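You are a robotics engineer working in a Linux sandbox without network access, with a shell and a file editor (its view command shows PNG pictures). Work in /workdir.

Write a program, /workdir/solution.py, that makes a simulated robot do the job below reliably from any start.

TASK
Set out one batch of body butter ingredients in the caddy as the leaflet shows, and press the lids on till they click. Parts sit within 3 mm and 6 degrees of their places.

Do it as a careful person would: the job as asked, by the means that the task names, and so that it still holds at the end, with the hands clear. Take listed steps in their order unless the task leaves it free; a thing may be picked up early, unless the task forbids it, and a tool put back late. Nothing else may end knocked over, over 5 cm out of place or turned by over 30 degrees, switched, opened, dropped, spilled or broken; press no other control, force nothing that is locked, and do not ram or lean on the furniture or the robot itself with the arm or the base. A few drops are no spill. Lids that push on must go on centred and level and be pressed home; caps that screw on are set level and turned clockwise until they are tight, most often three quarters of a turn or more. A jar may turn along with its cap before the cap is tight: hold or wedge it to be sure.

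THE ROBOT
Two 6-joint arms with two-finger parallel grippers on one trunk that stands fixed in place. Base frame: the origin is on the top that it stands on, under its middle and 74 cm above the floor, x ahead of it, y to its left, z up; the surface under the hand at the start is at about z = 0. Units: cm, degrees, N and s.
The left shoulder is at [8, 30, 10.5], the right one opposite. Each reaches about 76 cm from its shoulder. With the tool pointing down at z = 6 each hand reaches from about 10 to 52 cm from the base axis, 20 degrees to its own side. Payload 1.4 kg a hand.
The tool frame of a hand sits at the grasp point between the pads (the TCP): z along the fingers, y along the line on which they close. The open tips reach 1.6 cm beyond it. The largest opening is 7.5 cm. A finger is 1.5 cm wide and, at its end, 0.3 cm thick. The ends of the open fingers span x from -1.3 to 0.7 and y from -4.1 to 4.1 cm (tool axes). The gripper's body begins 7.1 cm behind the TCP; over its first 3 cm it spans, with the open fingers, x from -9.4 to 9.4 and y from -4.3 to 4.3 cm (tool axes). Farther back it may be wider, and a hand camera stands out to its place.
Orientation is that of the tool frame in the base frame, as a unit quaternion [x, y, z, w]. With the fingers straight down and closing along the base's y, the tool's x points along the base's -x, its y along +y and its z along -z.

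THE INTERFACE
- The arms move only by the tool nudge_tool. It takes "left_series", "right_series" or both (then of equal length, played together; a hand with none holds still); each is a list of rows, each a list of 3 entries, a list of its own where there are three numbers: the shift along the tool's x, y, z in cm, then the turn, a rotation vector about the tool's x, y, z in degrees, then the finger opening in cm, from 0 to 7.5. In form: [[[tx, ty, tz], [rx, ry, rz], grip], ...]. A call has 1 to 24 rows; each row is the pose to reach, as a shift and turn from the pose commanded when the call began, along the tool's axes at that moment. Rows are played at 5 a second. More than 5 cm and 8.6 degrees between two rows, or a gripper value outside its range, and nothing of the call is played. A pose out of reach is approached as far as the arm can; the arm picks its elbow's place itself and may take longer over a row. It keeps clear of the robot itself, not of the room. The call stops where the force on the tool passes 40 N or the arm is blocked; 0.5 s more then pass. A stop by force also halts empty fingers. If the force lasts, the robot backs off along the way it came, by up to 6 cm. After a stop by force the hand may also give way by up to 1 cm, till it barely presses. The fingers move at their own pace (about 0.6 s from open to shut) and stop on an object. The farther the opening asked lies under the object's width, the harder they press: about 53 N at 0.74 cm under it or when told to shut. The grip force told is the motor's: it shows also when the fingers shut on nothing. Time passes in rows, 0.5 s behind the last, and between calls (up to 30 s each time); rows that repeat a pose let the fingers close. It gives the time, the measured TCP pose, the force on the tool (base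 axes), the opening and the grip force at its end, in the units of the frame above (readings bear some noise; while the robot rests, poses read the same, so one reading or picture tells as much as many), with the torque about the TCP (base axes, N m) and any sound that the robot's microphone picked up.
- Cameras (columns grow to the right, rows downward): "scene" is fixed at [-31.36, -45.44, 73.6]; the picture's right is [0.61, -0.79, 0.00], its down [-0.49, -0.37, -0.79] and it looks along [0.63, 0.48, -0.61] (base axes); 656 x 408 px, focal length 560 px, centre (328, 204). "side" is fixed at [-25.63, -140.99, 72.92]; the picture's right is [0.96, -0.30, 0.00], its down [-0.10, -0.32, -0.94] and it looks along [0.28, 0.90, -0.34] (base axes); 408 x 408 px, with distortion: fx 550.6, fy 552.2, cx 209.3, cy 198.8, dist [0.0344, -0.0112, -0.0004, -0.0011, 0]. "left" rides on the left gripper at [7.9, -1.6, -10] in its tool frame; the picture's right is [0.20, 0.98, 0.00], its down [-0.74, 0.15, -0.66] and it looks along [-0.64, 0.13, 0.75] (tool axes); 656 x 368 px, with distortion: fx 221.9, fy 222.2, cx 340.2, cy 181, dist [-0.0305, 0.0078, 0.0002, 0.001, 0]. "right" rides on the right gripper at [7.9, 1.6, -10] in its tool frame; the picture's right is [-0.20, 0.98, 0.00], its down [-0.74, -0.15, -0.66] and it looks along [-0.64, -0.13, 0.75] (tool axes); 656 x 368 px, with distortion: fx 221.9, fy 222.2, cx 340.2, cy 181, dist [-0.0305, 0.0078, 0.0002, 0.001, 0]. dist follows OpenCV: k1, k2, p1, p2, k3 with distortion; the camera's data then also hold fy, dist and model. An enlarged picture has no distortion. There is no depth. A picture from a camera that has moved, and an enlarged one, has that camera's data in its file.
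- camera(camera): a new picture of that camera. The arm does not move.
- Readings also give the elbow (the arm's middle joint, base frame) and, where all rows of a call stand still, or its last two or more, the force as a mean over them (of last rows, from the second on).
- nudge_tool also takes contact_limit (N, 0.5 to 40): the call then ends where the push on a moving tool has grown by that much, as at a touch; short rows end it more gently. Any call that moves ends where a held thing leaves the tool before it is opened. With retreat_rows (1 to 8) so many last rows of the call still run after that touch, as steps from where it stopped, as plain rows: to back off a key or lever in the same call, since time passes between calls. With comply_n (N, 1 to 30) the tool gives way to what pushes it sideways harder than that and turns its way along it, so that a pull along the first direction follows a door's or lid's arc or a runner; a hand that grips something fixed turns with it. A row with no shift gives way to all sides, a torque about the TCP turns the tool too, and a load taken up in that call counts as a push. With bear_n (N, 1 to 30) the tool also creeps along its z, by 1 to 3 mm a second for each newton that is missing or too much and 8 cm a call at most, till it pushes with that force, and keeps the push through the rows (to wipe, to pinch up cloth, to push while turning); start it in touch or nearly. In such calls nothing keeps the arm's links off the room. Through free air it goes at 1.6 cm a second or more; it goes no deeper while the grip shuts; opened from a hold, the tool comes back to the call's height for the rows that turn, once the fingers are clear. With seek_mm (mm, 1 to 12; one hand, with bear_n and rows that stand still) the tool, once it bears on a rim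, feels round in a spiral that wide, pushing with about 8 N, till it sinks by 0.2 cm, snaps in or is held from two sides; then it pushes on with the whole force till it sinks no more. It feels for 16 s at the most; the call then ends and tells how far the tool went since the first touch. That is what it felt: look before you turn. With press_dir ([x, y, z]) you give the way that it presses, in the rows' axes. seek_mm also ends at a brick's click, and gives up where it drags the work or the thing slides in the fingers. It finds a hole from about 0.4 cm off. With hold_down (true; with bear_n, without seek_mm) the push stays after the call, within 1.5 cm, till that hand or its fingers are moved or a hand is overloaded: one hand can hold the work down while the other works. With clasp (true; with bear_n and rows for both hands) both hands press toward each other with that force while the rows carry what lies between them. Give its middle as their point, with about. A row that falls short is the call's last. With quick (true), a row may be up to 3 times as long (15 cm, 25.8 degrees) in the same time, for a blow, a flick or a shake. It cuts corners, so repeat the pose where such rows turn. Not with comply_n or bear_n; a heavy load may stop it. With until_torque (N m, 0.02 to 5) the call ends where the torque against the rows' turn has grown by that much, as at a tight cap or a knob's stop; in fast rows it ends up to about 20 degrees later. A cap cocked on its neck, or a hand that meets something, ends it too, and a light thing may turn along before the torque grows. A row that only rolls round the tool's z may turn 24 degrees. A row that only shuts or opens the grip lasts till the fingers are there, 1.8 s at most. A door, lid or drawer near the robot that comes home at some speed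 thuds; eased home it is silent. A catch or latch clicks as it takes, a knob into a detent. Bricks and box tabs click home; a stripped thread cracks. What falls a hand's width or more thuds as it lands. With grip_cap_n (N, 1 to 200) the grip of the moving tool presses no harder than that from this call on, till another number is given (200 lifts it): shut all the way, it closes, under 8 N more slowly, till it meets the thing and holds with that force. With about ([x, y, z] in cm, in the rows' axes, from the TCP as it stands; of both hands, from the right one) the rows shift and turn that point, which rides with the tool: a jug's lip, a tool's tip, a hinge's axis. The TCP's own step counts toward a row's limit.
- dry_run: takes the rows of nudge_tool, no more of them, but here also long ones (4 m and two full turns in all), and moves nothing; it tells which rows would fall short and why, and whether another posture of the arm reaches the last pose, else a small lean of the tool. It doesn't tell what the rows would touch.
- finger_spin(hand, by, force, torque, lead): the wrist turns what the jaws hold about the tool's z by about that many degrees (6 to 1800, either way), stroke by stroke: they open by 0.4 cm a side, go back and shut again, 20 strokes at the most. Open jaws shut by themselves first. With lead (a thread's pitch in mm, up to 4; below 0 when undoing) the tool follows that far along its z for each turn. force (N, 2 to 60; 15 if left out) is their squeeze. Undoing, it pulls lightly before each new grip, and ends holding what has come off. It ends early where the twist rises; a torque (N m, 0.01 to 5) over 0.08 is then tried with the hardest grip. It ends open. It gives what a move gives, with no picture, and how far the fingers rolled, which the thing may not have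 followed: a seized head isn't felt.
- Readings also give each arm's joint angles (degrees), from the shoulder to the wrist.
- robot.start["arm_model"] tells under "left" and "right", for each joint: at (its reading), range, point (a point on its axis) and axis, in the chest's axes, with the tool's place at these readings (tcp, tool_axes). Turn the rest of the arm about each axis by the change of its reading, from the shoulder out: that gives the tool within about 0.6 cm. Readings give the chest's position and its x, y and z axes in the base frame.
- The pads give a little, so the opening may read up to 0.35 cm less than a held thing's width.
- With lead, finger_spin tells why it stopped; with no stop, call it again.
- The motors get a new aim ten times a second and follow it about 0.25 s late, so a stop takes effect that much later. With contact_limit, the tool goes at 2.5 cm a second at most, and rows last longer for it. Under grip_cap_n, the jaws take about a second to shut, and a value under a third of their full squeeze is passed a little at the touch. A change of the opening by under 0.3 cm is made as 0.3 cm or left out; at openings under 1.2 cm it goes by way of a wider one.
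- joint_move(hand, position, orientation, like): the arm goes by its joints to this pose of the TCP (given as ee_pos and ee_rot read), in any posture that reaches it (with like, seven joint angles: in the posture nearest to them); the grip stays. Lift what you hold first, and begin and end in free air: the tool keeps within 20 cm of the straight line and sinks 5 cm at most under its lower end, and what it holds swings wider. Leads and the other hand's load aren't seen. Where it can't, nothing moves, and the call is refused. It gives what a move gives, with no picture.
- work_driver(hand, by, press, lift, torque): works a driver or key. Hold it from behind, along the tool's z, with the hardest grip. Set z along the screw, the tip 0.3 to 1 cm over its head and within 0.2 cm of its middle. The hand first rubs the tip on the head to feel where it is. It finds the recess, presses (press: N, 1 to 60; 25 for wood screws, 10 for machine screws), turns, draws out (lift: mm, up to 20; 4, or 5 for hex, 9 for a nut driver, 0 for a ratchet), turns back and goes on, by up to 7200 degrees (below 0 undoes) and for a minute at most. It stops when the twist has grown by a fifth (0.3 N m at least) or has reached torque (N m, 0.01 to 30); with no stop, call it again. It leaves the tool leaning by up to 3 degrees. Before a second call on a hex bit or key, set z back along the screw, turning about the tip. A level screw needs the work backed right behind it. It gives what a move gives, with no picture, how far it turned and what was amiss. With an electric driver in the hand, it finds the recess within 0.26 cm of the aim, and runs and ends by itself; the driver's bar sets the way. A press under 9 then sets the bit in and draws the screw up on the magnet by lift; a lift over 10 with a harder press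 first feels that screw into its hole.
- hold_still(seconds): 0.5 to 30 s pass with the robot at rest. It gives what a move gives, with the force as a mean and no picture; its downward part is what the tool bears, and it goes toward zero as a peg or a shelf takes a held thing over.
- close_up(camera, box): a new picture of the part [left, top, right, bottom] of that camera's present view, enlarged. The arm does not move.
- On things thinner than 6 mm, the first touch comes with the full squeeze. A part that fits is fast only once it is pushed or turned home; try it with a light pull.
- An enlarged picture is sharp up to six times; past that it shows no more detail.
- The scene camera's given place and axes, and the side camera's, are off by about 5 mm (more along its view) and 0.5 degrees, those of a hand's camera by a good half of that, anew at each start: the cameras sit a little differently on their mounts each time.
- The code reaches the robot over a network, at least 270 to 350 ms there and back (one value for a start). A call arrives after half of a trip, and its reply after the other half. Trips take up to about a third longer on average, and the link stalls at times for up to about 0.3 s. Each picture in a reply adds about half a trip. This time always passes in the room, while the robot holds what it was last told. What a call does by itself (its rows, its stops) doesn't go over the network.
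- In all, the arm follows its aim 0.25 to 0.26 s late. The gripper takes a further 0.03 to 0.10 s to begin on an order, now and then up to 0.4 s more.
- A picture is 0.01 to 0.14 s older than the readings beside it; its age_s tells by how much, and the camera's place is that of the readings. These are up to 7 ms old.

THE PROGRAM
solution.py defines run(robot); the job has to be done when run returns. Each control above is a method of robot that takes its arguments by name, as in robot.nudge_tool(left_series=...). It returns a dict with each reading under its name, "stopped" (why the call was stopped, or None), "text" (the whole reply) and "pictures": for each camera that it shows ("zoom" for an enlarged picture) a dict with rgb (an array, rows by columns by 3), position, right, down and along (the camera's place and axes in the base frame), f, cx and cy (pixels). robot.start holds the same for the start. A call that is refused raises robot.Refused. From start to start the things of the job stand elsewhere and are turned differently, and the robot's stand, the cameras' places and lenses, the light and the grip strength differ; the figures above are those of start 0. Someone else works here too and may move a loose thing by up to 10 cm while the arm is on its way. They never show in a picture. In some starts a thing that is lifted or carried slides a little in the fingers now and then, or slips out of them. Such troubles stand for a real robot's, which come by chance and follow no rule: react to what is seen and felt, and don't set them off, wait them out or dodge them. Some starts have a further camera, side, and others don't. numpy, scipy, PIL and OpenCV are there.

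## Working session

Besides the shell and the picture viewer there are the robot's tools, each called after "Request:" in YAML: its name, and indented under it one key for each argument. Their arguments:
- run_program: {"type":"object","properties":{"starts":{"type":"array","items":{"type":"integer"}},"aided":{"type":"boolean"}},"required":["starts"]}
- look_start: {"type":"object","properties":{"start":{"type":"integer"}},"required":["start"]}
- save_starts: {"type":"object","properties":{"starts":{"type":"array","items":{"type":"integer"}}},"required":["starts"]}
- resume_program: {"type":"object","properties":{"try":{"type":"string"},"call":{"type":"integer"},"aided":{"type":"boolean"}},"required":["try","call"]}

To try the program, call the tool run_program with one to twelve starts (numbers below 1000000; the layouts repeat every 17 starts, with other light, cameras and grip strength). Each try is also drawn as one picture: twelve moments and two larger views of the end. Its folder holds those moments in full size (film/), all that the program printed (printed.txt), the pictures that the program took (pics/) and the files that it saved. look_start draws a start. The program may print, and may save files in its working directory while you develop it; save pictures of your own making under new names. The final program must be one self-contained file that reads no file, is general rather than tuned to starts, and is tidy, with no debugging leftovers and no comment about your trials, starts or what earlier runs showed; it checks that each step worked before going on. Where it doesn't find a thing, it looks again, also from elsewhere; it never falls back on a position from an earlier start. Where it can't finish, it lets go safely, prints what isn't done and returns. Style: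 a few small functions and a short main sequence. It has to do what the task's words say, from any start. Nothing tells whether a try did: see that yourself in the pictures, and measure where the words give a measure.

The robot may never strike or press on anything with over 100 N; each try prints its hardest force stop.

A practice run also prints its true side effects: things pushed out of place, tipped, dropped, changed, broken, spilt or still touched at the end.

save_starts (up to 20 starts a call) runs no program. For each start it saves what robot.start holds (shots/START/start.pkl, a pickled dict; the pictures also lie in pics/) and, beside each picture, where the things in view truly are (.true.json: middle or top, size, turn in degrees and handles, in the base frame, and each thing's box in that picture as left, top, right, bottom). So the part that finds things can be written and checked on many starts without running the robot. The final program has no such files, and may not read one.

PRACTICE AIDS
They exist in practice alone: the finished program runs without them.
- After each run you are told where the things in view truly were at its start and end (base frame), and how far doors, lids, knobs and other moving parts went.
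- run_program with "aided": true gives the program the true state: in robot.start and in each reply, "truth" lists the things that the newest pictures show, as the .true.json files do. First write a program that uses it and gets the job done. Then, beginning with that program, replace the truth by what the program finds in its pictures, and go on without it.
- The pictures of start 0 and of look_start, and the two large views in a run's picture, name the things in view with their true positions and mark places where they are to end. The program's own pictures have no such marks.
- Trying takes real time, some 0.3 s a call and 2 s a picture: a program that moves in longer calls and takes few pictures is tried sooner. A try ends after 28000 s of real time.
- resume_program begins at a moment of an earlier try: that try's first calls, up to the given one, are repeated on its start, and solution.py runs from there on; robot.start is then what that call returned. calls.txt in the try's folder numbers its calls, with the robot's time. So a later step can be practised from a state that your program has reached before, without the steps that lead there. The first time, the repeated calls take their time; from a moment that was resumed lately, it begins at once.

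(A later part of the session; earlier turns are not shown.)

View /workdir/v/m0.png

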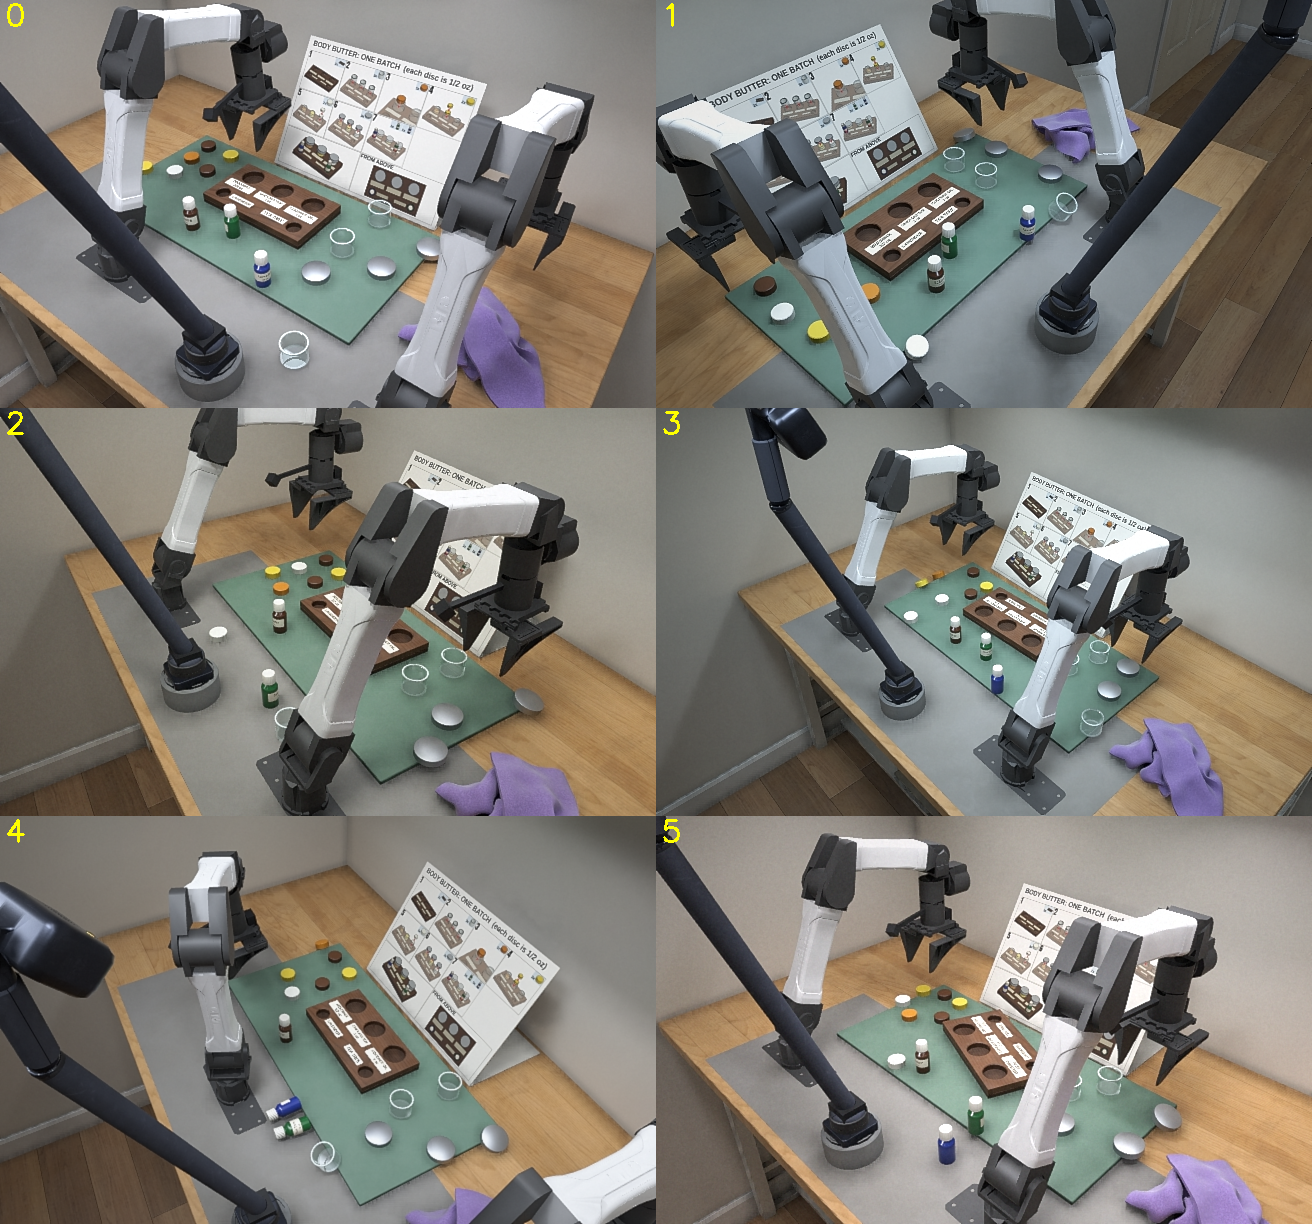

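View /workdir/v/m1.png

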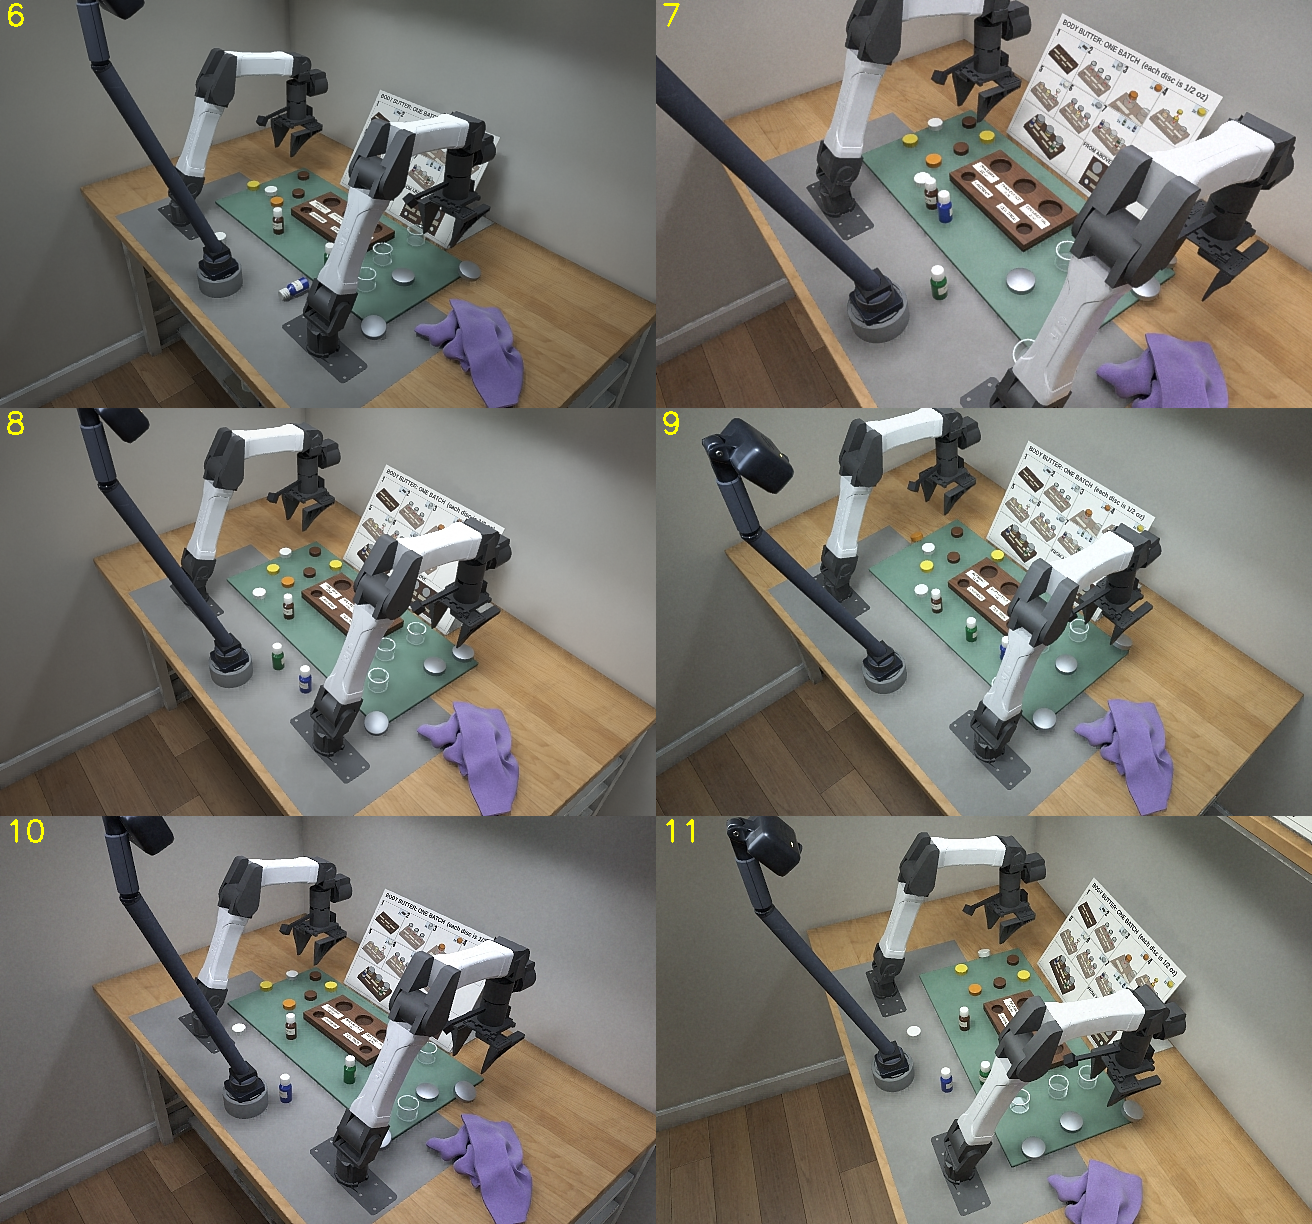

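View /workdir/v/m2.png

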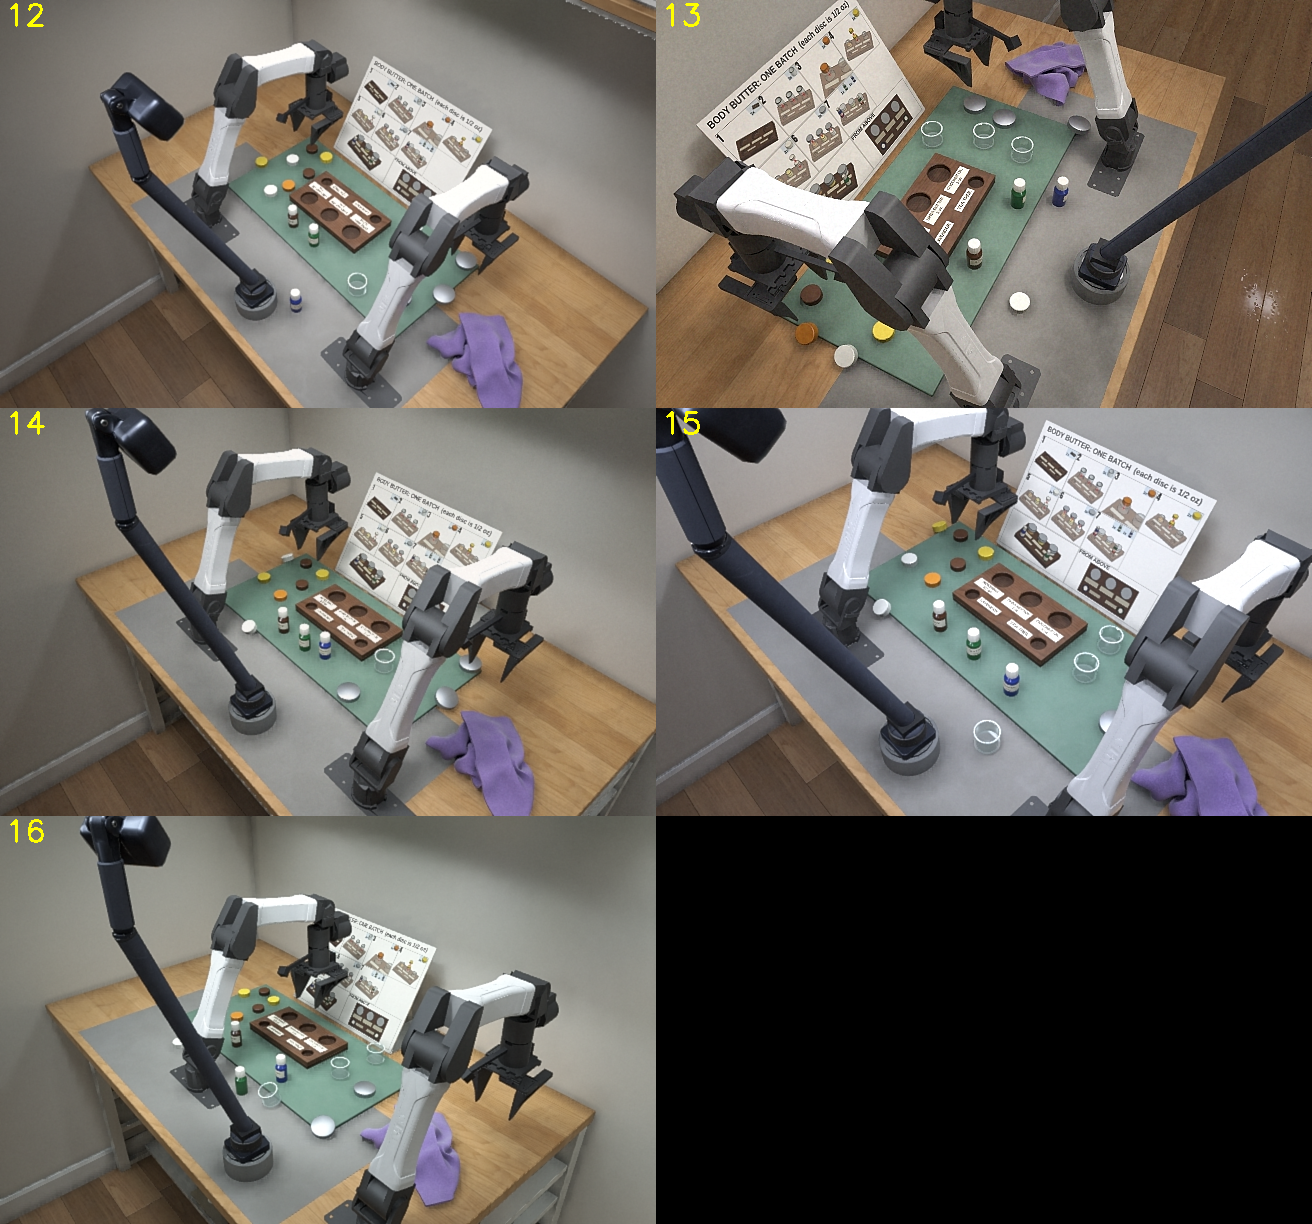

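```bash
cd /workdir; cat > solution.py <<'E'
import numpy as np, time, os, pickle
from scipy.spatial.transform import Rotation as Rot
def run(robot):
    print(os.getcwd(), os.listdir('.'), os.path.exists('/workdir/dev'))
    t=time.time()
    def show(r,tag):
        nonlocal t
        print(tag, 'real %.2f'%(time.time()-t), r['time_s'], r['left_ee_pos'], r['left_ee_rot'], r['left_force'], r['left_joint angles'], list(r['pictures']), r['stopped']); t=time.time()
    r=robot.nudge_tool(left_series=[[[0,0,0],[0,0,0],7.5]]); show(r,'zero'); print(r['text']); print(list(r))
    r=robot.nudge_tool(left_series=[[[1*k,-1*k,-0.5*k],[0,0,0],7.5] for k in range(1,9)]); show(r,'move')
    r=robot.hold_still(seconds=1); show(r,'still'); print(r['text'])
    for k in range(6):
        r=robot.nudge_tool(left_series=[[[0.1,0,0],[0,0,0],7.5]]); show(r,'x+1mm')
    for k in range(6):
        r=robot.nudge_tool(left_series=[[[-0.1,0,0],[0,0,0],7.5]]); show(r,'x-1mm')
    for k in range(6):
        r=robot.nudge_tool(left_series=[[[0,0.1,0],[0,0,0],7.5]]); show(r,'y+1mm')
    r=robot.dry_run(left_series=[[[-30,0,0],[0,0,0],7.5]]); print(r)
    r=robot.camera(camera='left'); print(r['text'], list(r), time.time()-t); t=time.time()
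    r=robot.close_up(camera='left',box=[230,100,450,224]); print(r['text'], list(r), time.time()-t); t=time.time()
    print({k:(v if k!='rgb' else v.shape) for k,v in r['pictures']['zoom'].items()})
    r=robot.close_up(camera='left',box=[0,0,656,368]); print(r['text'], list(r), time.time()-t); t=time.time()
    print({k:(v if k!='rgb' else v.shape) for k,v in r['pictures']['zoom'].items()})
E
```

```text
(no output)
```

Request:
run_program:
  starts: [0]

```text
start 0: the program ran to its end; ended at 26 s after 25 calls; force stops 0; side effects: none; picture: runs/003_start0/film.png
truly, at the start (base frame, cm): ingredient caddy middle [35.6, 19.0, 2.3], turned -90.0 degrees; small glass pot middle [45.2, -1.4, 2.9], turned -88.0 degrees; small glass pot middle [33.6, -0.5, 2.9], turned -90.0 degrees; small glass pot middle [9.7, -8.3, 1.9], turned -28.0 degrees; beeswax disc middle [38.1, 45.8, 1.8], turned 1.0 degrees; shea butter disc middle [44.1, 39.0, 1.8], turned -90.0 degrees; shea butter disc middle [28.9, 51.3, 1.8], turned -21.0 degrees; coconut oil disc middle [16.8, 41.8, 1.8], turned 47.0 degrees; coconut oil disc middle [31.9, 44.5, 1.8], turned -113.0 degrees; lavender vial middle [18.4, 5.9, 4.5], turned -25.0 degrees; tea tree vial middle [24.7, 19.4, 4.5], turned -176.0 degrees; pot lid middle [43.6, -13.9, 1.7], turned -103.0 degrees; pot lid middle [33.6, -9.3, 1.7], turned -90.0 degrees; pot lid middle [25.5, -0.5, 1.7], turned -29.0 degrees; cocoa butter disc middle [36.6, 39.0, 1.8], turned -90.0 degrees; guest towel middle [29.6, -30.3, 1.9], its own corners [[24.0, -19.4, 0.3], [22.4, -33.2, 1.9], [18.6, -41.2, 0.7], [31.4, -20.6, 5.0]], 33% lying open
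truly, at the end (base frame, cm): ingredient caddy middle [35.6, 19.0, 2.3], turned -90.0 degrees; small glass pot middle [45.2, -1.4, 2.9], turned -88.0 degrees; small glass pot middle [33.6, -0.5, 2.9], turned -90.0 degrees; small glass pot middle [9.7, -8.3, 1.9], turned -28.0 degrees; beeswax disc middle [38.1, 45.8, 1.8], turned 1.0 degrees; shea butter disc middle [44.1, 39.0, 1.8], turned -90.0 degrees; shea butter disc middle [28.9, 51.3, 1.8], turned -21.0 degrees; coconut oil disc middle [16.8, 41.8, 1.8], turned 47.0 degrees; coconut oil disc middle [31.9, 44.5, 1.8], turned -113.0 degrees; lavender vial middle [18.4, 5.9, 4.5], turned -25.0 degrees; tea tree vial middle [24.7, 19.4, 4.5], turned -176.0 degrees; pot lid middle [43.6, -13.9, 1.7], turned -103.0 degrees; pot lid middle [33.6, -9.3, 1.7], turned -90.0 degrees; pot lid middle [25.5, -0.5, 1.7], turned -29.0 degrees; guest towel middle [29.6, -30.3, 1.9], its own corners [[24.0, -19.4, 0.3], [22.4, -33.2, 1.9], [18.6, -41.2, 0.7], [31.4, -20.6, 5.0]], 33% lying open; green prep board middle [32.6, 19.0, 0.5], turned -90.0 degrees
 [] None
x-1mm real 0.60 16.0 [31.54, 21.68, 16.16] [0.0, 1.0, -0.003, -0.005] [-0.8, -0.6, -0.9] [15.2, 9.4, 0.0, 86.1, 84.9, 89.5, 15.2] [] None
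x-1mm real 0.87 17.0 [31.61, 21.64, 16.2] [0.0, 1.0, -0.004, -0.004] [0.0, 0.1, -0.7] [15.3, 9.5, 0.0, 86.0, 85.0, 89.5, 15.2] [] None
x-1mm real 0.67 18.0 [31.77, 21.64, 16.2] [0.0, 1.0, -0.004, -0.004] [-0.7, 0.6, 0.2] [15.2, 9.8, 0.0, 85.5, 85.0, 89.5, 15.2] [] None
y+1mm real 0.67 19.1 [31.78, 21.67, 16.2] [-0.001, 1.0, -0.004, -0.004] [0.2, -0.6, -0.2] [15.1, 9.8, 0.0, 85.6, 85.0, 89.5, 15.2] [] None
y+1mm real 0.64 20.1 [31.79, 21.69, 16.2] [-0.001, 1.0, -0.004, -0.004] [0.0, -0.2, 0.4] [15.1, 9.8, 0.0, 85.6, 85.0, 89.5, 15.2] [] None
y+1mm real 0.69 21.2 [31.79, 21.71, 16.22] [-0.001, 1.0, -0.004, -0.004] [-1.0, -0.1, -1.0] [15.0, 9.8, 0.0, 85.6, 85.0, 89.5, 15.2] [] None
y+1mm real 0.83 22.2 [31.8, 21.78, 16.22] [-0.001, 1.0, -0.004, -0.004] [-0.1, -0.1, -0.8] [14.9, 9.8, 0.0, 85.6, 85.0, 89.5, 15.0] [] None
y+1mm real 0.65 23.2 [31.86, 21.92, 16.19] [-0.002, 1.0, -0.003, -0.004] [-0.1, -0.1, -0.8] [14.6, 9.8, 0.0, 85.6, 85.0, 89.5, 14.8] [] None
y+1mm real 0.66 24.3 [31.87, 21.97, 16.19] [-0.002, 1.0, -0.003, -0.004] [0.2, -0.3, -0.3] [14.5, 9.8, 0.0, 85.6, 84.9, 89.5, 14.7] [] None
{'stopped': None, 'text': 'left hand would fall short: row 1 (row 1: joint 4 at its end (1 is at the shoulder); short by 25.0 cm and 0.0 degrees; no clear posture reaches the last pose from here)', 'left hand would fall short': 'row 1 (row 1: joint 4 at its end (1 is at the shoulder); short by 25.0 cm and 0.0 degrees; no clear posture reaches the last pose from here)', 'pictures': {}}
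taken ['stopped', 'text', 'taken', 'pictures'] 1.07159423828125
2.95 times; it has an f, cx and cy of its own ['stopped', 'text', '2.95 times; it has an f, cx and cy of its own', 'pictures'] 0.8010869026184082
{'position': array([24.09, 20.39, 26.26]), 'right': array([-0.2053,  0.9787, -0.0047]), 'down': array([0.7435, 0.1591, 0.6495]), 'along': array([ 0.6364,  0.1299, -0.7604]), 'f': 654.5, 'cx': 329.2, 'cy': 243.2, 'age_s': 0.057, 'rgb': (373, 656, 3)}
0.97 times; it has an f, cx and cy of its own ['stopped', 'text', '0.97 times; it has an f, cx and cy of its own', 'pictures'] 0.7890377044677734
{'position': array([24.09, 20.39, 26.26]), 'right': array([-0.2054,  0.9787, -0.0047]), 'down': array([0.7436, 0.1591, 0.6495]), 'along': array([ 0.6363,  0.1299, -0.7604]), 'f': 215.5, 'cx': 341.2, 'cy': 183.7, 'age_s': 0.032, 'rgb': (373, 656, 3)}
```

```bash
cd /workdir; d=$(ls -d runs/* | tail -1); ls $d/pics | wc -l;  ls $d/pics | tail; cat $d/printed.txt
```

```text
14
000_scene.json
000_scene.png
000_side.json
000_side.png
027_left.json
027_left.png
028_zoom.json
028_zoom.png
029_zoom.json
029_zoom.png
/workdir/runs/003_start0 ['.link', 'solution.py', 'printed.txt', 'pics'] True
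zero real 1.01 1.4 [39.82, 29.56, 12.01] [0.0, 1.0, -0.003, -0.005] [0.0, 0.5, 0.1] [0.5, 25.4, 0.0, 74.7, 80.5, 89.7, 0.5] [] None
time_s: 1.4
left_ee_pos: [39.82, 29.56, 12.01]
left_ee_rot: [0.0, 1.0, -0.003, -0.005]
left_force: [0.0, 0.5, 0.1]
left_mean force: [-0.03, -0.17, 0.07]
left_wrist_torque: [-0.01, -0.03, 0.01]
left_opening: 7.49
left_finger_force: 0.0
left_joint angles: [0.5, 25.4, 0.0, 74.7, 80.5, 89.7, 0.5]
left_elbow: [19.3, 29.9, 34.41]
right_ee_pos: [39.72, -29.57, 12.05]
right_ee_rot: [0.003, 1.0, 0.002, -0.015]
right_force: [-0.2, -0.5, -0.5]
right_mean force: [0.0, -0.11, -0.13]
right_wrist_torque: [0.01, 0.01, 0.03]
right_opening: 7.49
right_finger_force: 0.1
right_joint angles: [0.5, 26.3, 0.0, 73.4, 82.0, 89.8, 0.9]
right_elbow: [19.68, -29.89, 34.2]
left joints allow a turn about the tool's z of: [120.0, -120.0]
chest position: [-0.0, 0.02, 10.5]
chest axes: [[1.0, 0.0, 0.0], [0.0, 1.0, 0.0], [0.0, 0.0, 1.0]]
['stopped', 'text', 'time_s', 'left_ee_pos', 'left_ee_rot', 'left_force', 'left_mean force', 'left_wrist_torque', 'left_opening', 'left_finger_force', 'left_joint angles', 'left_elbow', 'right_ee_pos', 'right_ee_rot', 'right_force', 'right_mean force', 'right_wrist_torque', 'right_opening', 'right_finger_force', 'right_joint angles', 'right_elbow', "left joints allow a turn about the tool's z of", 'chest position', 'chest axes', 'pictures']
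move real 1.69 3.9 [32.1, 21.7, 16.01] [0.001, 1.0, -0.003, -0.004] [1.1, 0.8, -0.5] [15.0, 10.4, 0.0, 85.3, 84.6, 89.5, 14.9] [] None
still real 1.18 5.7 [32.05, 21.7, 16.02] [0.001, 1.0, -0.003, -0.005] [0.8, -0.4, 0.4] [15.0, 10.4, 0.0, 85.3, 84.8, 89.5, 14.9] [] None
time_s: 5.7
left_ee_pos: [32.05, 21.7, 16.02]
left_ee_rot: [0.001, 1.0, -0.003, -0.005]
left_force: [0.8, -0.4, 0.4]
left_mean force: [0.84, 0.17, 0.3]
left_wrist_torque: [0.0, -0.06, -0.02]
left_opening: 7.49
left_finger_force: 0.1
left_joint angles: [15.0, 10.4, 0.0, 85.3, 84.8, 89.5, 14.9]
left_elbow: [12.5, 28.2, 36.49]
right_ee_pos: [39.72, -29.58, 12.05]
right_ee_rot: [0.003, 1.0, 0.002, -0.015]
right_force: [-0.8, -0.4, 0.5]
right_mean force: [0.01, -0.04, 0.16]
right_wrist_torque: [-0.01, 0.01, 0.02]
right_opening: 7.49
right_finger_force: 0.0
right_joint angles: [0.5, 26.3, 0.0, 73.4, 82.0, 89.8, 0.9]
right_elbow: [19.68, -29.89, 34.2]
chest position: [-0.0, 0.02, 10.5]
chest axes: [[1.0, 0.0, 0.0], [0.0, 1.0, 0.0], [0.0, 0.0, 1.0]]
x+1mm real 0.91 6.7 [31.92, 21.71, 15.98] [0.001, 1.0, -0.003, -0.006] [0.3, -0.5, 0.7] [15.0, 10.3, 0.0, 85.6, 84.7, 89.5, 14.9] [] None
x+1mm real 0.71 7.7 [31.91, 21.64, 15.99] [0.001, 1.0, -0.003, -0.006] [0.7, 0.0, -0.3] [15.1, 10.3, 0.0, 85.6, 84.8, 89.5, 15.0] [] None
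x+1mm real 0.74 8.8 [31.85, 21.68, 16.03] [0.001, 1.0, -0.003, -0.005] [1.0, -0.3, 0.6] [15.1, 10.0, 0.0, 85.7, 84.7, 89.5, 15.0] [] None
x+1mm real 0.71 9.8 [31.75, 21.69, 16.01] [0.001, 1.0, -0.003, -0.006] [1.1, 0.5, 0.2] [15.1, 9.9, 0.0, 86.0, 84.7, 89.5, 15.0] [] None
x+1mm real 0.67 10.8 [31.68, 21.72, 16.06] [0.001, 1.0, -0.003, -0.005] [0.5, 0.6, -0.2] [15.1, 9.6, 0.0, 86.1, 84.7, 89.5, 15.0] [] None
x+1mm real 0.83 11.8 [31.5, 21.67, 16.07] [0.001, 1.0, -0.003, -0.006] [0.5, 0.4, -0.8] [15.3, 9.3, 0.0, 86.5, 84.7, 89.5, 15.2] [] None
x-1mm real 0.63 12.9 [31.5, 21.67, 16.07] [0.001, 1.0, -0.003, -0.006] [0.9, -0.5, 1.1] [15.3, 9.3, 0.0, 86.5, 84.7, 89.5, 15.2] [] None
x-1mm real 0.63 13.9 [31.5, 21.67, 16.08] [0.001, 1.0, -0.003, -0.006] [0.7, 0.2, 0.4] [15.3, 9.3, 0.0, 86.5, 84.7, 89.5, 15.2] [] None
x-1mm real 0.62 14.9 [31.5, 21.68, 16.12] [0.0, 1.0, -0.003, -0.006] [0.1, 0.6, -0.6] [15.2, 9.4, 0.0, 86.2, 84.9, 89.5, 15.2] [] None
x-1mm real 0.60 16.0 [31.54, 21.68, 16.16] [0.0, 1.0, -0.003, -0.005] [-0.8, -0.6, -0.9] [15.2, 9.4, 0.0, 86.1, 84.9, 89.5, 15.2] [] None
x-1mm real 0.87 17.0 [31.61, 21.64, 16.2] [0.0, 1.0, -0.004, -0.004] [0.0, 0.1, -0.7] [15.3, 9.5, 0.0, 86.0, 85.0, 89.5, 15.2] [] None
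x-1mm real 0.67 18.0 [31.77, 21.64, 16.2] [0.0, 1.0, -0.004, -0.004] [-0.7, 0.6, 0.2] [15.2, 9.8, 0.0, 85.5, 85.0, 89.5, 15.2] [] None
y+1mm real 0.67 19.1 [31.78, 21.67, 16.2] [-0.001, 1.0, -0.004, -0.004] [0.2, -0.6, -0.2] [15.1, 9.8, 0.0, 85.6, 85.0, 89.5, 15.2] [] None
y+1mm real 0.64 20.1 [31.79, 21.69, 16.2] [-0.001, 1.0, -0.004, -0.004] [0.0, -0.2, 0.4] [15.1, 9.8, 0.0, 85.6, 85.0, 89.5, 15.2] [] None
y+1mm real 0.69 21.2 [31.79, 21.71, 16.22] [-0.001, 1.0, -0.004, -0.004] [-1.0, -0.1, -1.0] [15.0, 9.8, 0.0, 85.6, 85.0, 89.5, 15.2] [] None
y+1mm real 0.83 22.2 [31.8, 21.78, 16.22] [-0.001, 1.0, -0.004, -0.004] [-0.1, -0.1, -0.8] [14.9, 9.8, 0.0, 85.6, 85.0, 89.5, 15.0] [] None
y+1mm real 0.65 23.2 [31.86, 21.92, 16.19] [-0.002, 1.0, -0.003, -0.004] [-0.1, -0.1, -0.8] [14.6, 9.8, 0.0, 85.6, 85.0, 89.5, 14.8] [] None
y+1mm real 0.66 24.3 [31.87, 21.97, 16.19] [-0.002, 1.0, -0.003, -0.004] [0.2, -0.3, -0.3] [14.5, 9.8, 0.0, 85.6, 84.9, 89.5, 14.7] [] None
{'stopped': None, 'text': 'left hand would fall short: row 1 (row 1: joint 4 at its end (1 is at the shoulder); short by 25.0 cm and 0.0 degrees; no clear posture reaches the last pose from here)', 'left hand would fall short': 'row 1 (row 1: joint 4 at its end (1 is at the shoulder); short by 25.0 cm and 0.0 degrees; no clear posture reaches the last pose from here)', 'pictures': {}}
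taken ['stopped', 'text', 'taken', 'pictures'] 1.07159423828125
2.95 times; it has an f, cx and cy of its own ['stopped', 'text', '2.95 times; it has an f, cx and cy of its own', 'pictures'] 0.8010869026184082
{'position': array([24.09, 20.39, 26.26]), 'right': array([-0.2053,  0.9787, -0.0047]), 'down': array([0.7435, 0.1591, 0.6495]), 'along': array([ 0.6364,  0.1299, -0.7604]), 'f': 654.5, 'cx': 329.2, 'cy': 243.2, 'age_s': 0.057, 'rgb': (373, 656, 3)}
0.97 times; it has an f, cx and cy of its own ['stopped', 'text', '0.97 times; it has an f, cx and cy of its own', 'pictures'] 0.7890377044677734
{'position': array([24.09, 20.39, 26.26]), 'right': array([-0.2054,  0.9787, -0.0047]), 'down': array([0.7436, 0.1591, 0.6495]), 'along': array([ 0.6363,  0.1299, -0.7604]), 'f': 215.5, 'cx': 341.2, 'cy': 183.7, 'age_s': 0.032, 'rgb': (373, 656, 3)}
```

```bash
cd /workdir; cat > dev/lib.py <<'E'
import numpy as np, pickle, os, cv2
from scipy.spatial.transform import Rotation as Rot
def rv(v): return Rot.from_rotvec(v).as_matrix()
def logR(R): return Rot.from_matrix(R).as_rotvec()
def pose(p,R):
    T=np.eye(4);T[:3,:3]=R;T[:3,3]=p;return T
DOWN=np.diag([-1.,1,-1])
def toolR(yaw=0,lean=0,roll=0):
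    # yaw about z; lean: fingers point outward (forward) ; roll sideways
    return rv([0,0,np.radians(yaw)])@rv([0,-np.radians(lean),0])@rv([np.radians(roll),0,0])@DOWN
J=[0,1,3,4,5,6]
class Kin:
    def __init__(s,start,side):
        m=start['arm_model'][side]; c=np.array(start['chest position'])
        s.q0=np.radians(np.array(m['at'])[J]); s.lim=np.radians(np.array(m['range'])[J])
        s.pt=np.array(m['point'])[J]+c; s.ax=np.array(m['axis'])[J]; s.ax/=np.linalg.norm(s.ax,axis=1)[:,None]
        s.T0=pose(np.array(m['tcp'])+c,Rot.from_matrix(np.array(m['tool_axes']).T).as_matrix())
    def fk(s,q,jac=False):
        R=np.eye(3);t=np.zeros(3);A=[];P=[]
        for a,p,d in zip(s.ax,s.pt,q-s.q0):
            A.append(R@a);P.append(R@p+t)
            Rj=cv2.Rodrigues(a*d)[0]; t=t+R@(p-Rj@p); R=R@Rj
        T=pose(t,R)@s.T0
        if not jac: return T
        A=np.array(A);P=np.array(P)
        return T,np.vstack([np.cross(A,T[:3,3]-P).T,A.T]),P
    def ik(s,T,q,clip=True):
        q=np.array(q,float)
        for i in range(60):
            F,Jm,_=s.fk(q,True)
            e=np.r_[T[:3,3]-F[:3,3],20*cv2.Rodrigues(T[:3,:3]@F[:3,:3].T)[0].ravel()]
            if np.linalg.norm(e)<1e-3: return q,True
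            Jm[3:]*=20
            d=np.linalg.solve(Jm.T@Jm+.5*np.eye(6),Jm.T@e)
            q+=d*min(1,.4/np.abs(d).max())
            if clip:q=np.clip(q,s.lim[:,0],s.lim[:,1])
        return q,False
class Arm:
    def __init__(s,robot,side):
        s.robot=robot;s.side=side;s.kin=Kin(robot.start,side);s.log=[];s.read(robot.start);s.cmd=s.T.copy();s.grip=7.5
    def read(s,r):
        k=s.side;s.r=r
        s.T=pose(r[k+'_ee_pos'],Rot.from_quat(r[k+'_ee_rot']).as_matrix()); s.q=np.radians(np.array(r[k+'_joint angles'])[J])
    def path(s,Ts,grip=None,**kw):
        if grip is not None:s.grip=grip
        while Ts:
            part,Ts=Ts[:24],Ts[24:]
            I=np.linalg.inv(s.cmd)
            rows=[[list(map(float,(I@T)[:3,3])),list(map(float,np.degrees(logR((I@T)[:3,:3])))),s.grip] for T in part]
            r=s.robot.nudge_tool(**{s.side+'_series':rows},**kw);s.read(r);s.cmd=part[-1].copy()
            s.log.append(dict(cmd=s.cmd.copy(),r={k:v for k,v in r.items() if k!='pictures'}))
            if r['stopped']: print('stopped',r['stopped']); break
        return r
    def go(s,T,step=3,hold=0,**kw):
        d=T[:3,3]-s.cmd[:3,3];w=logR(T[:3,:3]@s.cmd[:3,:3].T)
        n=int(max(1,np.ceil(np.linalg.norm(d)/step),np.ceil(np.degrees(np.linalg.norm(w))/8)))
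        return s.path([pose(s.cmd[:3,3]+d*k/n,rv(w*k/n)@s.cmd[:3,:3]) for k in range(1,n+1)]+[T]*hold,**kw)
    def snap(s,box=(0,0,656,368)):
        r=s.robot.close_up(camera=s.side,box=list(box)); p=r['pictures']['zoom']
        return dict(p,T=s.T.copy(),q=s.q.copy(),cmd=s.cmd.copy(),side=s.side,truth=r.get('truth'),opening=s.r[s.side+'_opening'])
E
cat > solution.py <<'E'
import sys; sys.path.insert(0,'/workdir/dev')
from lib import *
def run(robot):
    L=Arm(robot,'left'); rng=np.random.default_rng(0); S=[]
    L.go(pose([36,19,13],toolR(0)),hold=1); S.append(L.snap())
    for box in ([160,0,490,185],[0,0,330,185],[330,0,656,185],[220,100,440,224]): S.append(L.snap(box))
    n=0
    while n<30:
        T=pose([rng.uniform(30,42),rng.uniform(10,28),rng.uniform(11,17)],toolR(rng.uniform(-90,70),rng.uniform(-5,20),rng.uniform(-10,10)))
        q,ok=L.kin.ik(T,L.q)
        if not ok or abs(q[3])>1.5: continue
        n+=1
        L.go(T,hold=1); S.append(L.snap())
    pickle.dump(dict(S=S,log=L.log,start=robot.start),open('data.pkl','wb'))
E
```

```text
(no output)
```

Request:
run_program:
  starts: [0,17]

```text
start 0: the program ran to its end; ended at 98 s after 66 calls; force stops 0; side effects: none; picture: runs/004_start0/film.png
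truly, at the start (base frame, cm): ingredient caddy middle [35.6, 19.0, 2.3], turned -90.0 degrees; small glass pot middle [45.2, -1.4, 2.9], turned -88.0 degrees; small glass pot middle [33.6, -0.5, 2.9], turned -90.0 degrees; small glass pot middle [9.7, -8.3, 1.9], turned -28.0 degrees; beeswax disc middle [38.1, 45.8, 1.8], turned 1.0 degrees; shea butter disc middle [44.1, 39.0, 1.8], turned -90.0 degrees; shea butter disc middle [28.9, 51.3, 1.8], turned -21.0 degrees; coconut oil disc middle [16.8, 41.8, 1.8], turned 47.0 degrees; coconut oil disc middle [31.9, 44.5, 1.8], turned -113.0 degrees; lavender vial middle [18.4, 5.9, 4.5], turned -25.0 degrees; tea tree vial middle [24.7, 19.4, 4.5], turned -176.0 degrees; pot lid middle [43.6, -13.9, 1.7], turned -103.0 degrees; pot lid middle [33.6, -9.3, 1.7], turned -90.0 degrees; pot lid middle [25.5, -0.5, 1.7], turned -29.0 degrees; cocoa butter disc middle [36.6, 39.0, 1.8], turned -90.0 degrees; guest towel middle [29.6, -30.3, 1.9], its own corners [[24.0, -19.4, 0.3], [22.4, -33.2, 1.9], [18.6, -41.2, 0.7], [31.4, -20.6, 5.0]], 33% lying open
truly, at the end (base frame, cm): ingredient caddy middle [35.6, 19.0, 2.3], turned -90.0 degrees; small glass pot middle [45.2, -1.4, 2.9], turned -88.0 degrees; small glass pot middle [33.6, -0.5, 2.9], turned -90.0 degrees; small glass pot middle [9.7, -8.3, 1.9], turned -28.0 degrees; beeswax disc middle [38.1, 45.8, 1.8], turned 1.0 degrees; shea butter disc middle [44.1, 39.0, 1.8], turned -90.0 degrees; shea butter disc middle [28.9, 51.3, 1.8], turned -21.0 degrees; coconut oil disc middle [16.8, 41.8, 1.8], turned 47.0 degrees; coconut oil disc middle [31.9, 44.5, 1.8], turned -113.0 degrees; lavender vial middle [18.4, 5.9, 4.5], turned -25.0 degrees; tea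 tree vial middle [24.7, 19.4, 4.5], turned -176.0 degrees; pot lid middle [43.6, -13.9, 1.7], turned -103.0 degrees; pot lid middle [33.6, -9.3, 1.7], turned -90.0 degrees; pot lid middle [25.5, -0.5, 1.7], turned -29.0 degrees; guest towel middle [29.6, -30.3, 1.9], its own corners [[24.0, -19.4, 0.3], [22.4, -33.2, 1.9], [18.6, -41.2, 0.7], [31.4, -20.6, 5.0]], 33% lying open; green prep board middle [32.6, 19.0, 0.5], turned -90.0 degrees

start 17: the program ran to its end; ended at 99 s after 66 calls; force stops 0; side effects: none; picture: runs/004_start17/film.png
truly, at the start (base frame, cm): ingredient caddy middle [35.6, 19.0, 2.3], turned -90.0 degrees; small glass pot middle [45.2, -1.4, 2.9], turned -88.0 degrees; small glass pot middle [33.6, -0.5, 2.9], turned -90.0 degrees; small glass pot middle [9.7, -8.3, 1.9], turned -28.0 degrees; beeswax disc middle [38.1, 45.8, 1.8], turned 1.0 degrees; shea butter disc middle [44.1, 39.0, 1.8], turned -90.0 degrees; shea butter disc middle [28.9, 51.3, 1.8], turned -21.0 degrees; coconut oil disc middle [16.8, 41.8, 1.8], turned 47.0 degrees; coconut oil disc middle [31.9, 44.5, 1.8], turned -113.0 degrees; lavender vial middle [18.4, 5.9, 4.5], turned -25.0 degrees; tea tree vial middle [24.7, 19.4, 4.5], turned -176.0 degrees; pot lid middle [43.6, -13.9, 1.7], turned -103.0 degrees; pot lid middle [33.6, -9.3, 1.7], turned -90.0 degrees; pot lid middle [25.5, -0.5, 1.7], turned -29.0 degrees; cocoa butter disc middle [36.6, 39.0, 1.8], turned -90.0 degrees; guest towel middle [29.6, -30.3, 1.9], its own corners [[24.0, -19.4, 0.3], [22.4, -33.2, 1.9], [18.6, -41.2, 0.7], [31.4, -20.6, 5.0]], 33% lying open
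truly, at the end (base frame, cm): ingredient caddy middle [35.6, 19.0, 2.3], turned -90.0 degrees; small glass pot middle [45.2, -1.4, 2.9], turned -88.0 degrees; small glass pot middle [33.6, -0.5, 2.9], turned -90.0 degrees; small glass pot middle [9.7, -8.3, 1.9], turned -28.0 degrees; beeswax disc middle [38.1, 45.8, 1.8], turned 1.0 degrees; shea butter disc middle [44.1, 39.0, 1.8], turned -90.0 degrees; shea butter disc middle [28.9, 51.3, 1.8], turned -21.0 degrees; coconut oil disc middle [16.8, 41.8, 1.8], turned 47.0 degrees; coconut oil disc middle [31.9, 44.5, 1.8], turned -113.0 degrees; lavender vial middle [18.4, 5.9, 4.5], turned -25.0 degrees; tea tree vial middle [24.7, 19.4, 4.5], turned -176.0 degrees; pot lid middle [43.6, -13.9, 1.7], turned -103.0 degrees; pot lid middle [33.6, -9.3, 1.7], turned -90.0 degrees; pot lid middle [25.5, -0.5, 1.7], turned -29.0 degrees; guest towel middle [29.6, -30.3, 1.9], its own corners [[24.0, -19.4, 0.3], [22.4, -33.2, 1.9], [18.6, -41.2, 0.7], [31.4, -20.6, 5.0]], 33% lying open; green prep board middle [32.6, 19.0, 0.5], turned -90.0 degrees
```

```bash
cd /workdir; ls runs; cat > dev/sheet.py <<'E'
import sys,cv2,numpy as np
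def sheet(ims,out,cols=2,scale=1):
    ims=[cv2.resize(i,None,fx=scale,fy=scale,interpolation=cv2.INTER_AREA) if scale!=1 else i for i in ims]
    h=max(i.shape[0] for i in ims);w=max(i.shape[1] for i in ims)
    rows=(len(ims)+cols-1)//cols
    M=np.zeros((rows*h,cols*w,3),np.uint8)
    for k,i in enumerate(ims):
        if i.ndim==2:i=np.dstack([i]*3)
        M[k//cols*h:k//cols*h+i.shape[0],k%cols*w:k%cols*w+i.shape[1]]=i
    cv2.imwrite(out,M[:,:,::-1])
if __name__=='__main__':
    sheet([cv2.imread(f)[:,:,::-1] for f in sys.argv[4:]],sys.argv[1],int(sys.argv[2]),float(sys.argv[3]))
E
d=runs/004_start0; python3 dev/sheet.py v/a.png 2 1 $(ls $d/pics/*zoom.png | head -6)
```

```text
002_start0
003_start0
004_start0
004_start17
```

View /workdir/v/a.png

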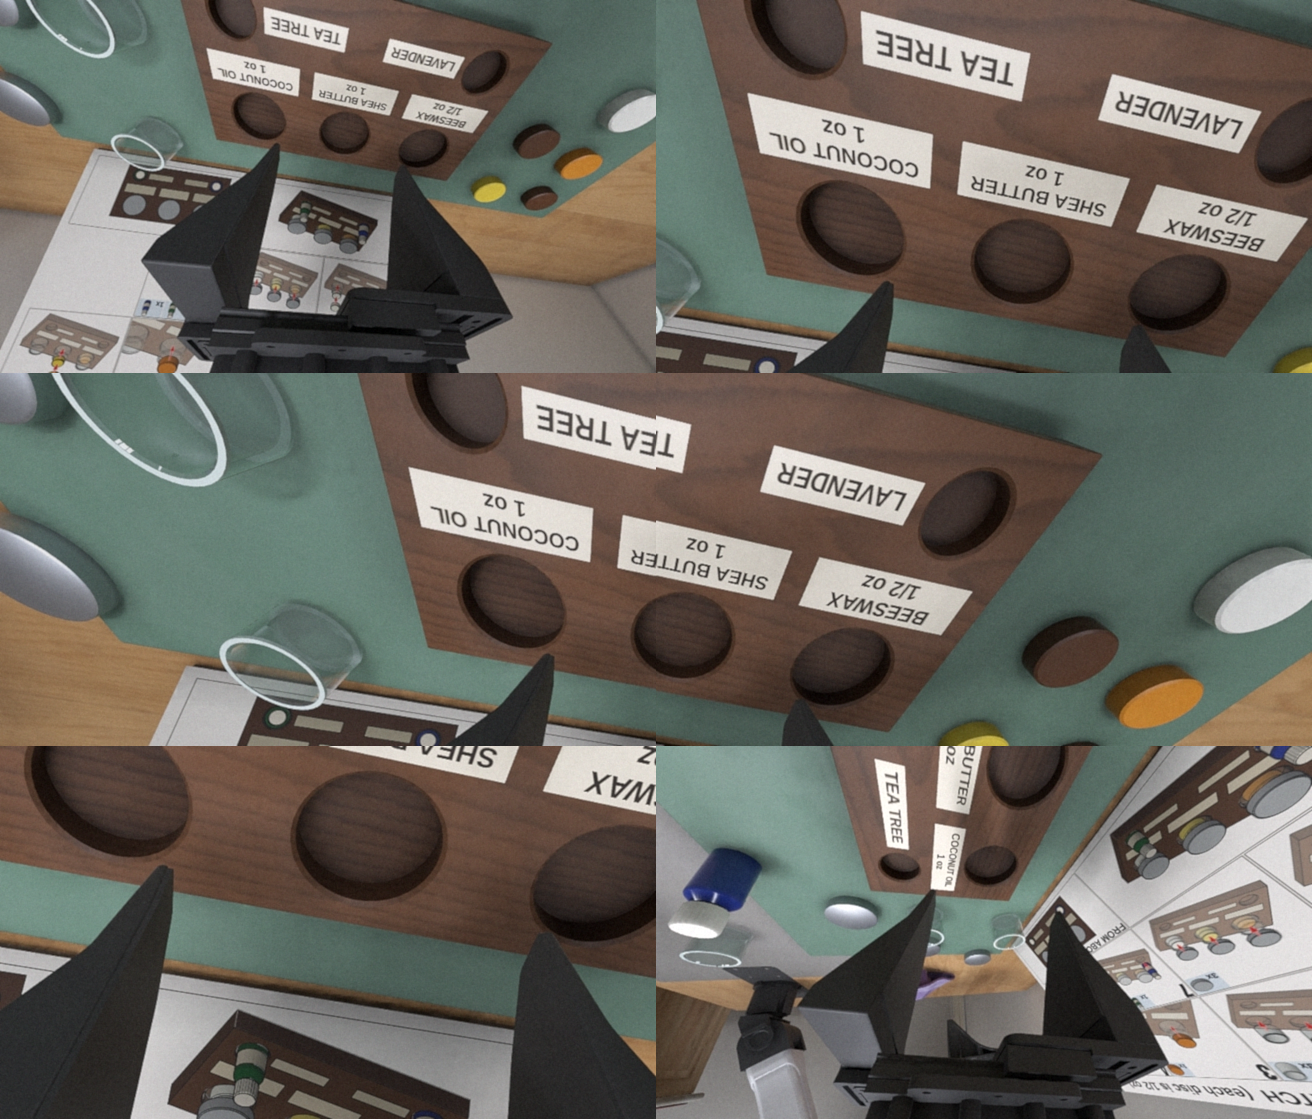

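```bash
cd /workdir; cat > dev/vis.py <<'E'
from lib import *
from sheet import sheet
from scipy.optimize import least_squares
from scipy.ndimage import map_coordinates
def camT(p): return pose(p['position'],Rot.from_matrix(np.array([p['right'],p['down'],p['along']]).T).as_matrix())
def proj(p,X,C=None):
    C=camT(p) if C is None else C
    Y=(np.asarray(X,float)-C[:3,3])@C[:3,:3]
    return Y[...,:2]/Y[...,2:]*p['f']+[p['cx'],p['cy']]
def back(p,uv,z,C=None):
    C=camT(p) if C is None else C
    uv=np.asarray(uv,float)
    d=np.concatenate([(uv-[p['cx'],p['cy']])/p['f'],np.ones(uv.shape[:-1]+(1,))],-1)@C[:3,:3].T
    return C[:3,3]+d*((z-C[2,3])/d[...,2:])
def rect(p,xs,ys,z,C=None):
    X,Y=np.meshgrid(xs,ys,indexing='ij')
    uv=proj(p,np.dstack([X,Y,0*X+z]),C).astype('f4')
    return cv2.remap(p['rgb'],uv[...,0],uv[...,1],cv2.INTER_CUBIC)
E
cat > dev/t1.py <<'E'
from vis import *
D=pickle.load(open('/workdir/runs/004_start0/data.pkl','rb'));S=D['S']
p=S[0]
L=[]
g=p['rgb'].min(2)
n,lab,st,cen=cv2.connectedComponentsWithStats((g>150).astype('u1'))
for i in range(1,n):
    if 500<st[i,4]<4000:
        c=cv2.convexHull(np.argwhere(lab==i)[:,::-1].astype('f4'))
        q=cv2.approxPolyDP(c,4,True)[:,0]
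        if len(q)==4: print(np.round(back(p,q,3.5)[:,:2]-[35.6,19],2).tolist())
print(np.linalg.inv(p['T'])@camT(p))
print(np.linalg.inv(S[10]['T'])@camT(S[10]))
k=Kin(D['start'],'left')
for s in S[5:15]:
    F=k.fk(s['q']);print(np.round(F[:3,3]-s['T'][:3,3],2),np.degrees(logR(F[:3,:3]@s['T'][:3,:3].T)).round(2),'cmd',np.round(s['T'][:3,3]-s['cmd'][:3,3],2),np.degrees(logR(s['T'][:3,:3]@s['cmd'][:3,:3].T)).round(2))
E
cd dev; python3 t1.py
```

```text
[[-4.18, -0.88], [-4.14, -6.83], [-5.65, -6.86], [-5.65, -0.89]]
[[-5.63, 8.35], [-4.15, 8.35], [-4.12, 2.29], [-5.62, 2.34]]
[[-0.12, -4.22], [-0.12, -11.16], [-2.29, -11.22], [-2.22, -4.2]]
[[-2.17, 4.21], [-0.09, 4.23], [-0.12, -2.91], [-2.18, -2.89]]
[[-2.14, 12.92], [-0.07, 12.74], [-0.05, 5.52], [-2.11, 5.62]]
[[ 2.03806598e-01 -7.37460776e-01 -6.43905642e-01  7.87027781e+00]
 [ 9.79010845e-01  1.52986030e-01  1.34658974e-01 -1.67712362e+00]
 [-7.97143371e-04 -6.57834994e-01  7.53161660e-01 -9.98639492e+00]
 [ 0.00000000e+00  0.00000000e+00  0.00000000e+00  1.00000000e+00]]
[[ 2.00734494e-01 -7.39224477e-01 -6.42847443e-01  7.84371081e+00]
 [ 9.79645569e-01  1.51155940e-01  1.32084973e-01 -1.61615381e+00]
 [-4.70235904e-04 -6.56276660e-01  7.54520195e-01 -9.96255226e+00]
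 [ 0.00000000e+00  0.00000000e+00  0.00000000e+00  1.00000000e+00]]
[ 0.01  0.02 -0.02] [-0.06  0.06 -0.01] cmd [ 0.03  0.21 -0.12] [0.65 0.45 0.66]
[-0.03  0.01 -0.05] [ 0.05  0.11 -0.13] cmd [-0.06 -0.18 -0.22] [ 0.13  0.53 -0.72]
[-0.   -0.02 -0.  ] [-0.01  0.06 -0.14] cmd [0.03 0.21 0.11] [ 0.19 -0.44  0.57]
[0.03 0.03 0.01] [-0.02  0.04  0.06] cmd [-0.06 -0.38  0.04] [-0.18  0.33 -0.17]
[ 0.02 -0.01 -0.01] [ 0.02 -0.12 -0.14] cmd [-0.25 -0.32  0.09] [-0.18 -0.24 -0.62]
[0.05 0.05 0.  ] [ 0.04 -0.07 -0.05] cmd [ 0.01 -0.11 -0.48] [0.41 0.85 0.39]
[ 0.01  0.06 -0.01] [0.09 0.06 0.01] cmd [-0.06  0.11 -0.03] [-0.19 -0.12  0.01]
[ 0.04  0.05 -0.  ] [-0.03 -0.08 -0.03] cmd [ 0.25 -0.05  0.02] [ 0.4  -0.11 -0.03]
[-0.01 -0.01  0.01] [-0.01 -0.02 -0.04] cmd [-0.07  0.15  0.03] [-0.35 -0.09 -0.13]
[-0.01  0.05  0.02] [-0.07  0.05  0.08] cmd [-0.07  0.04  0.09] [-0.29 -0.28  0.5 ]
```

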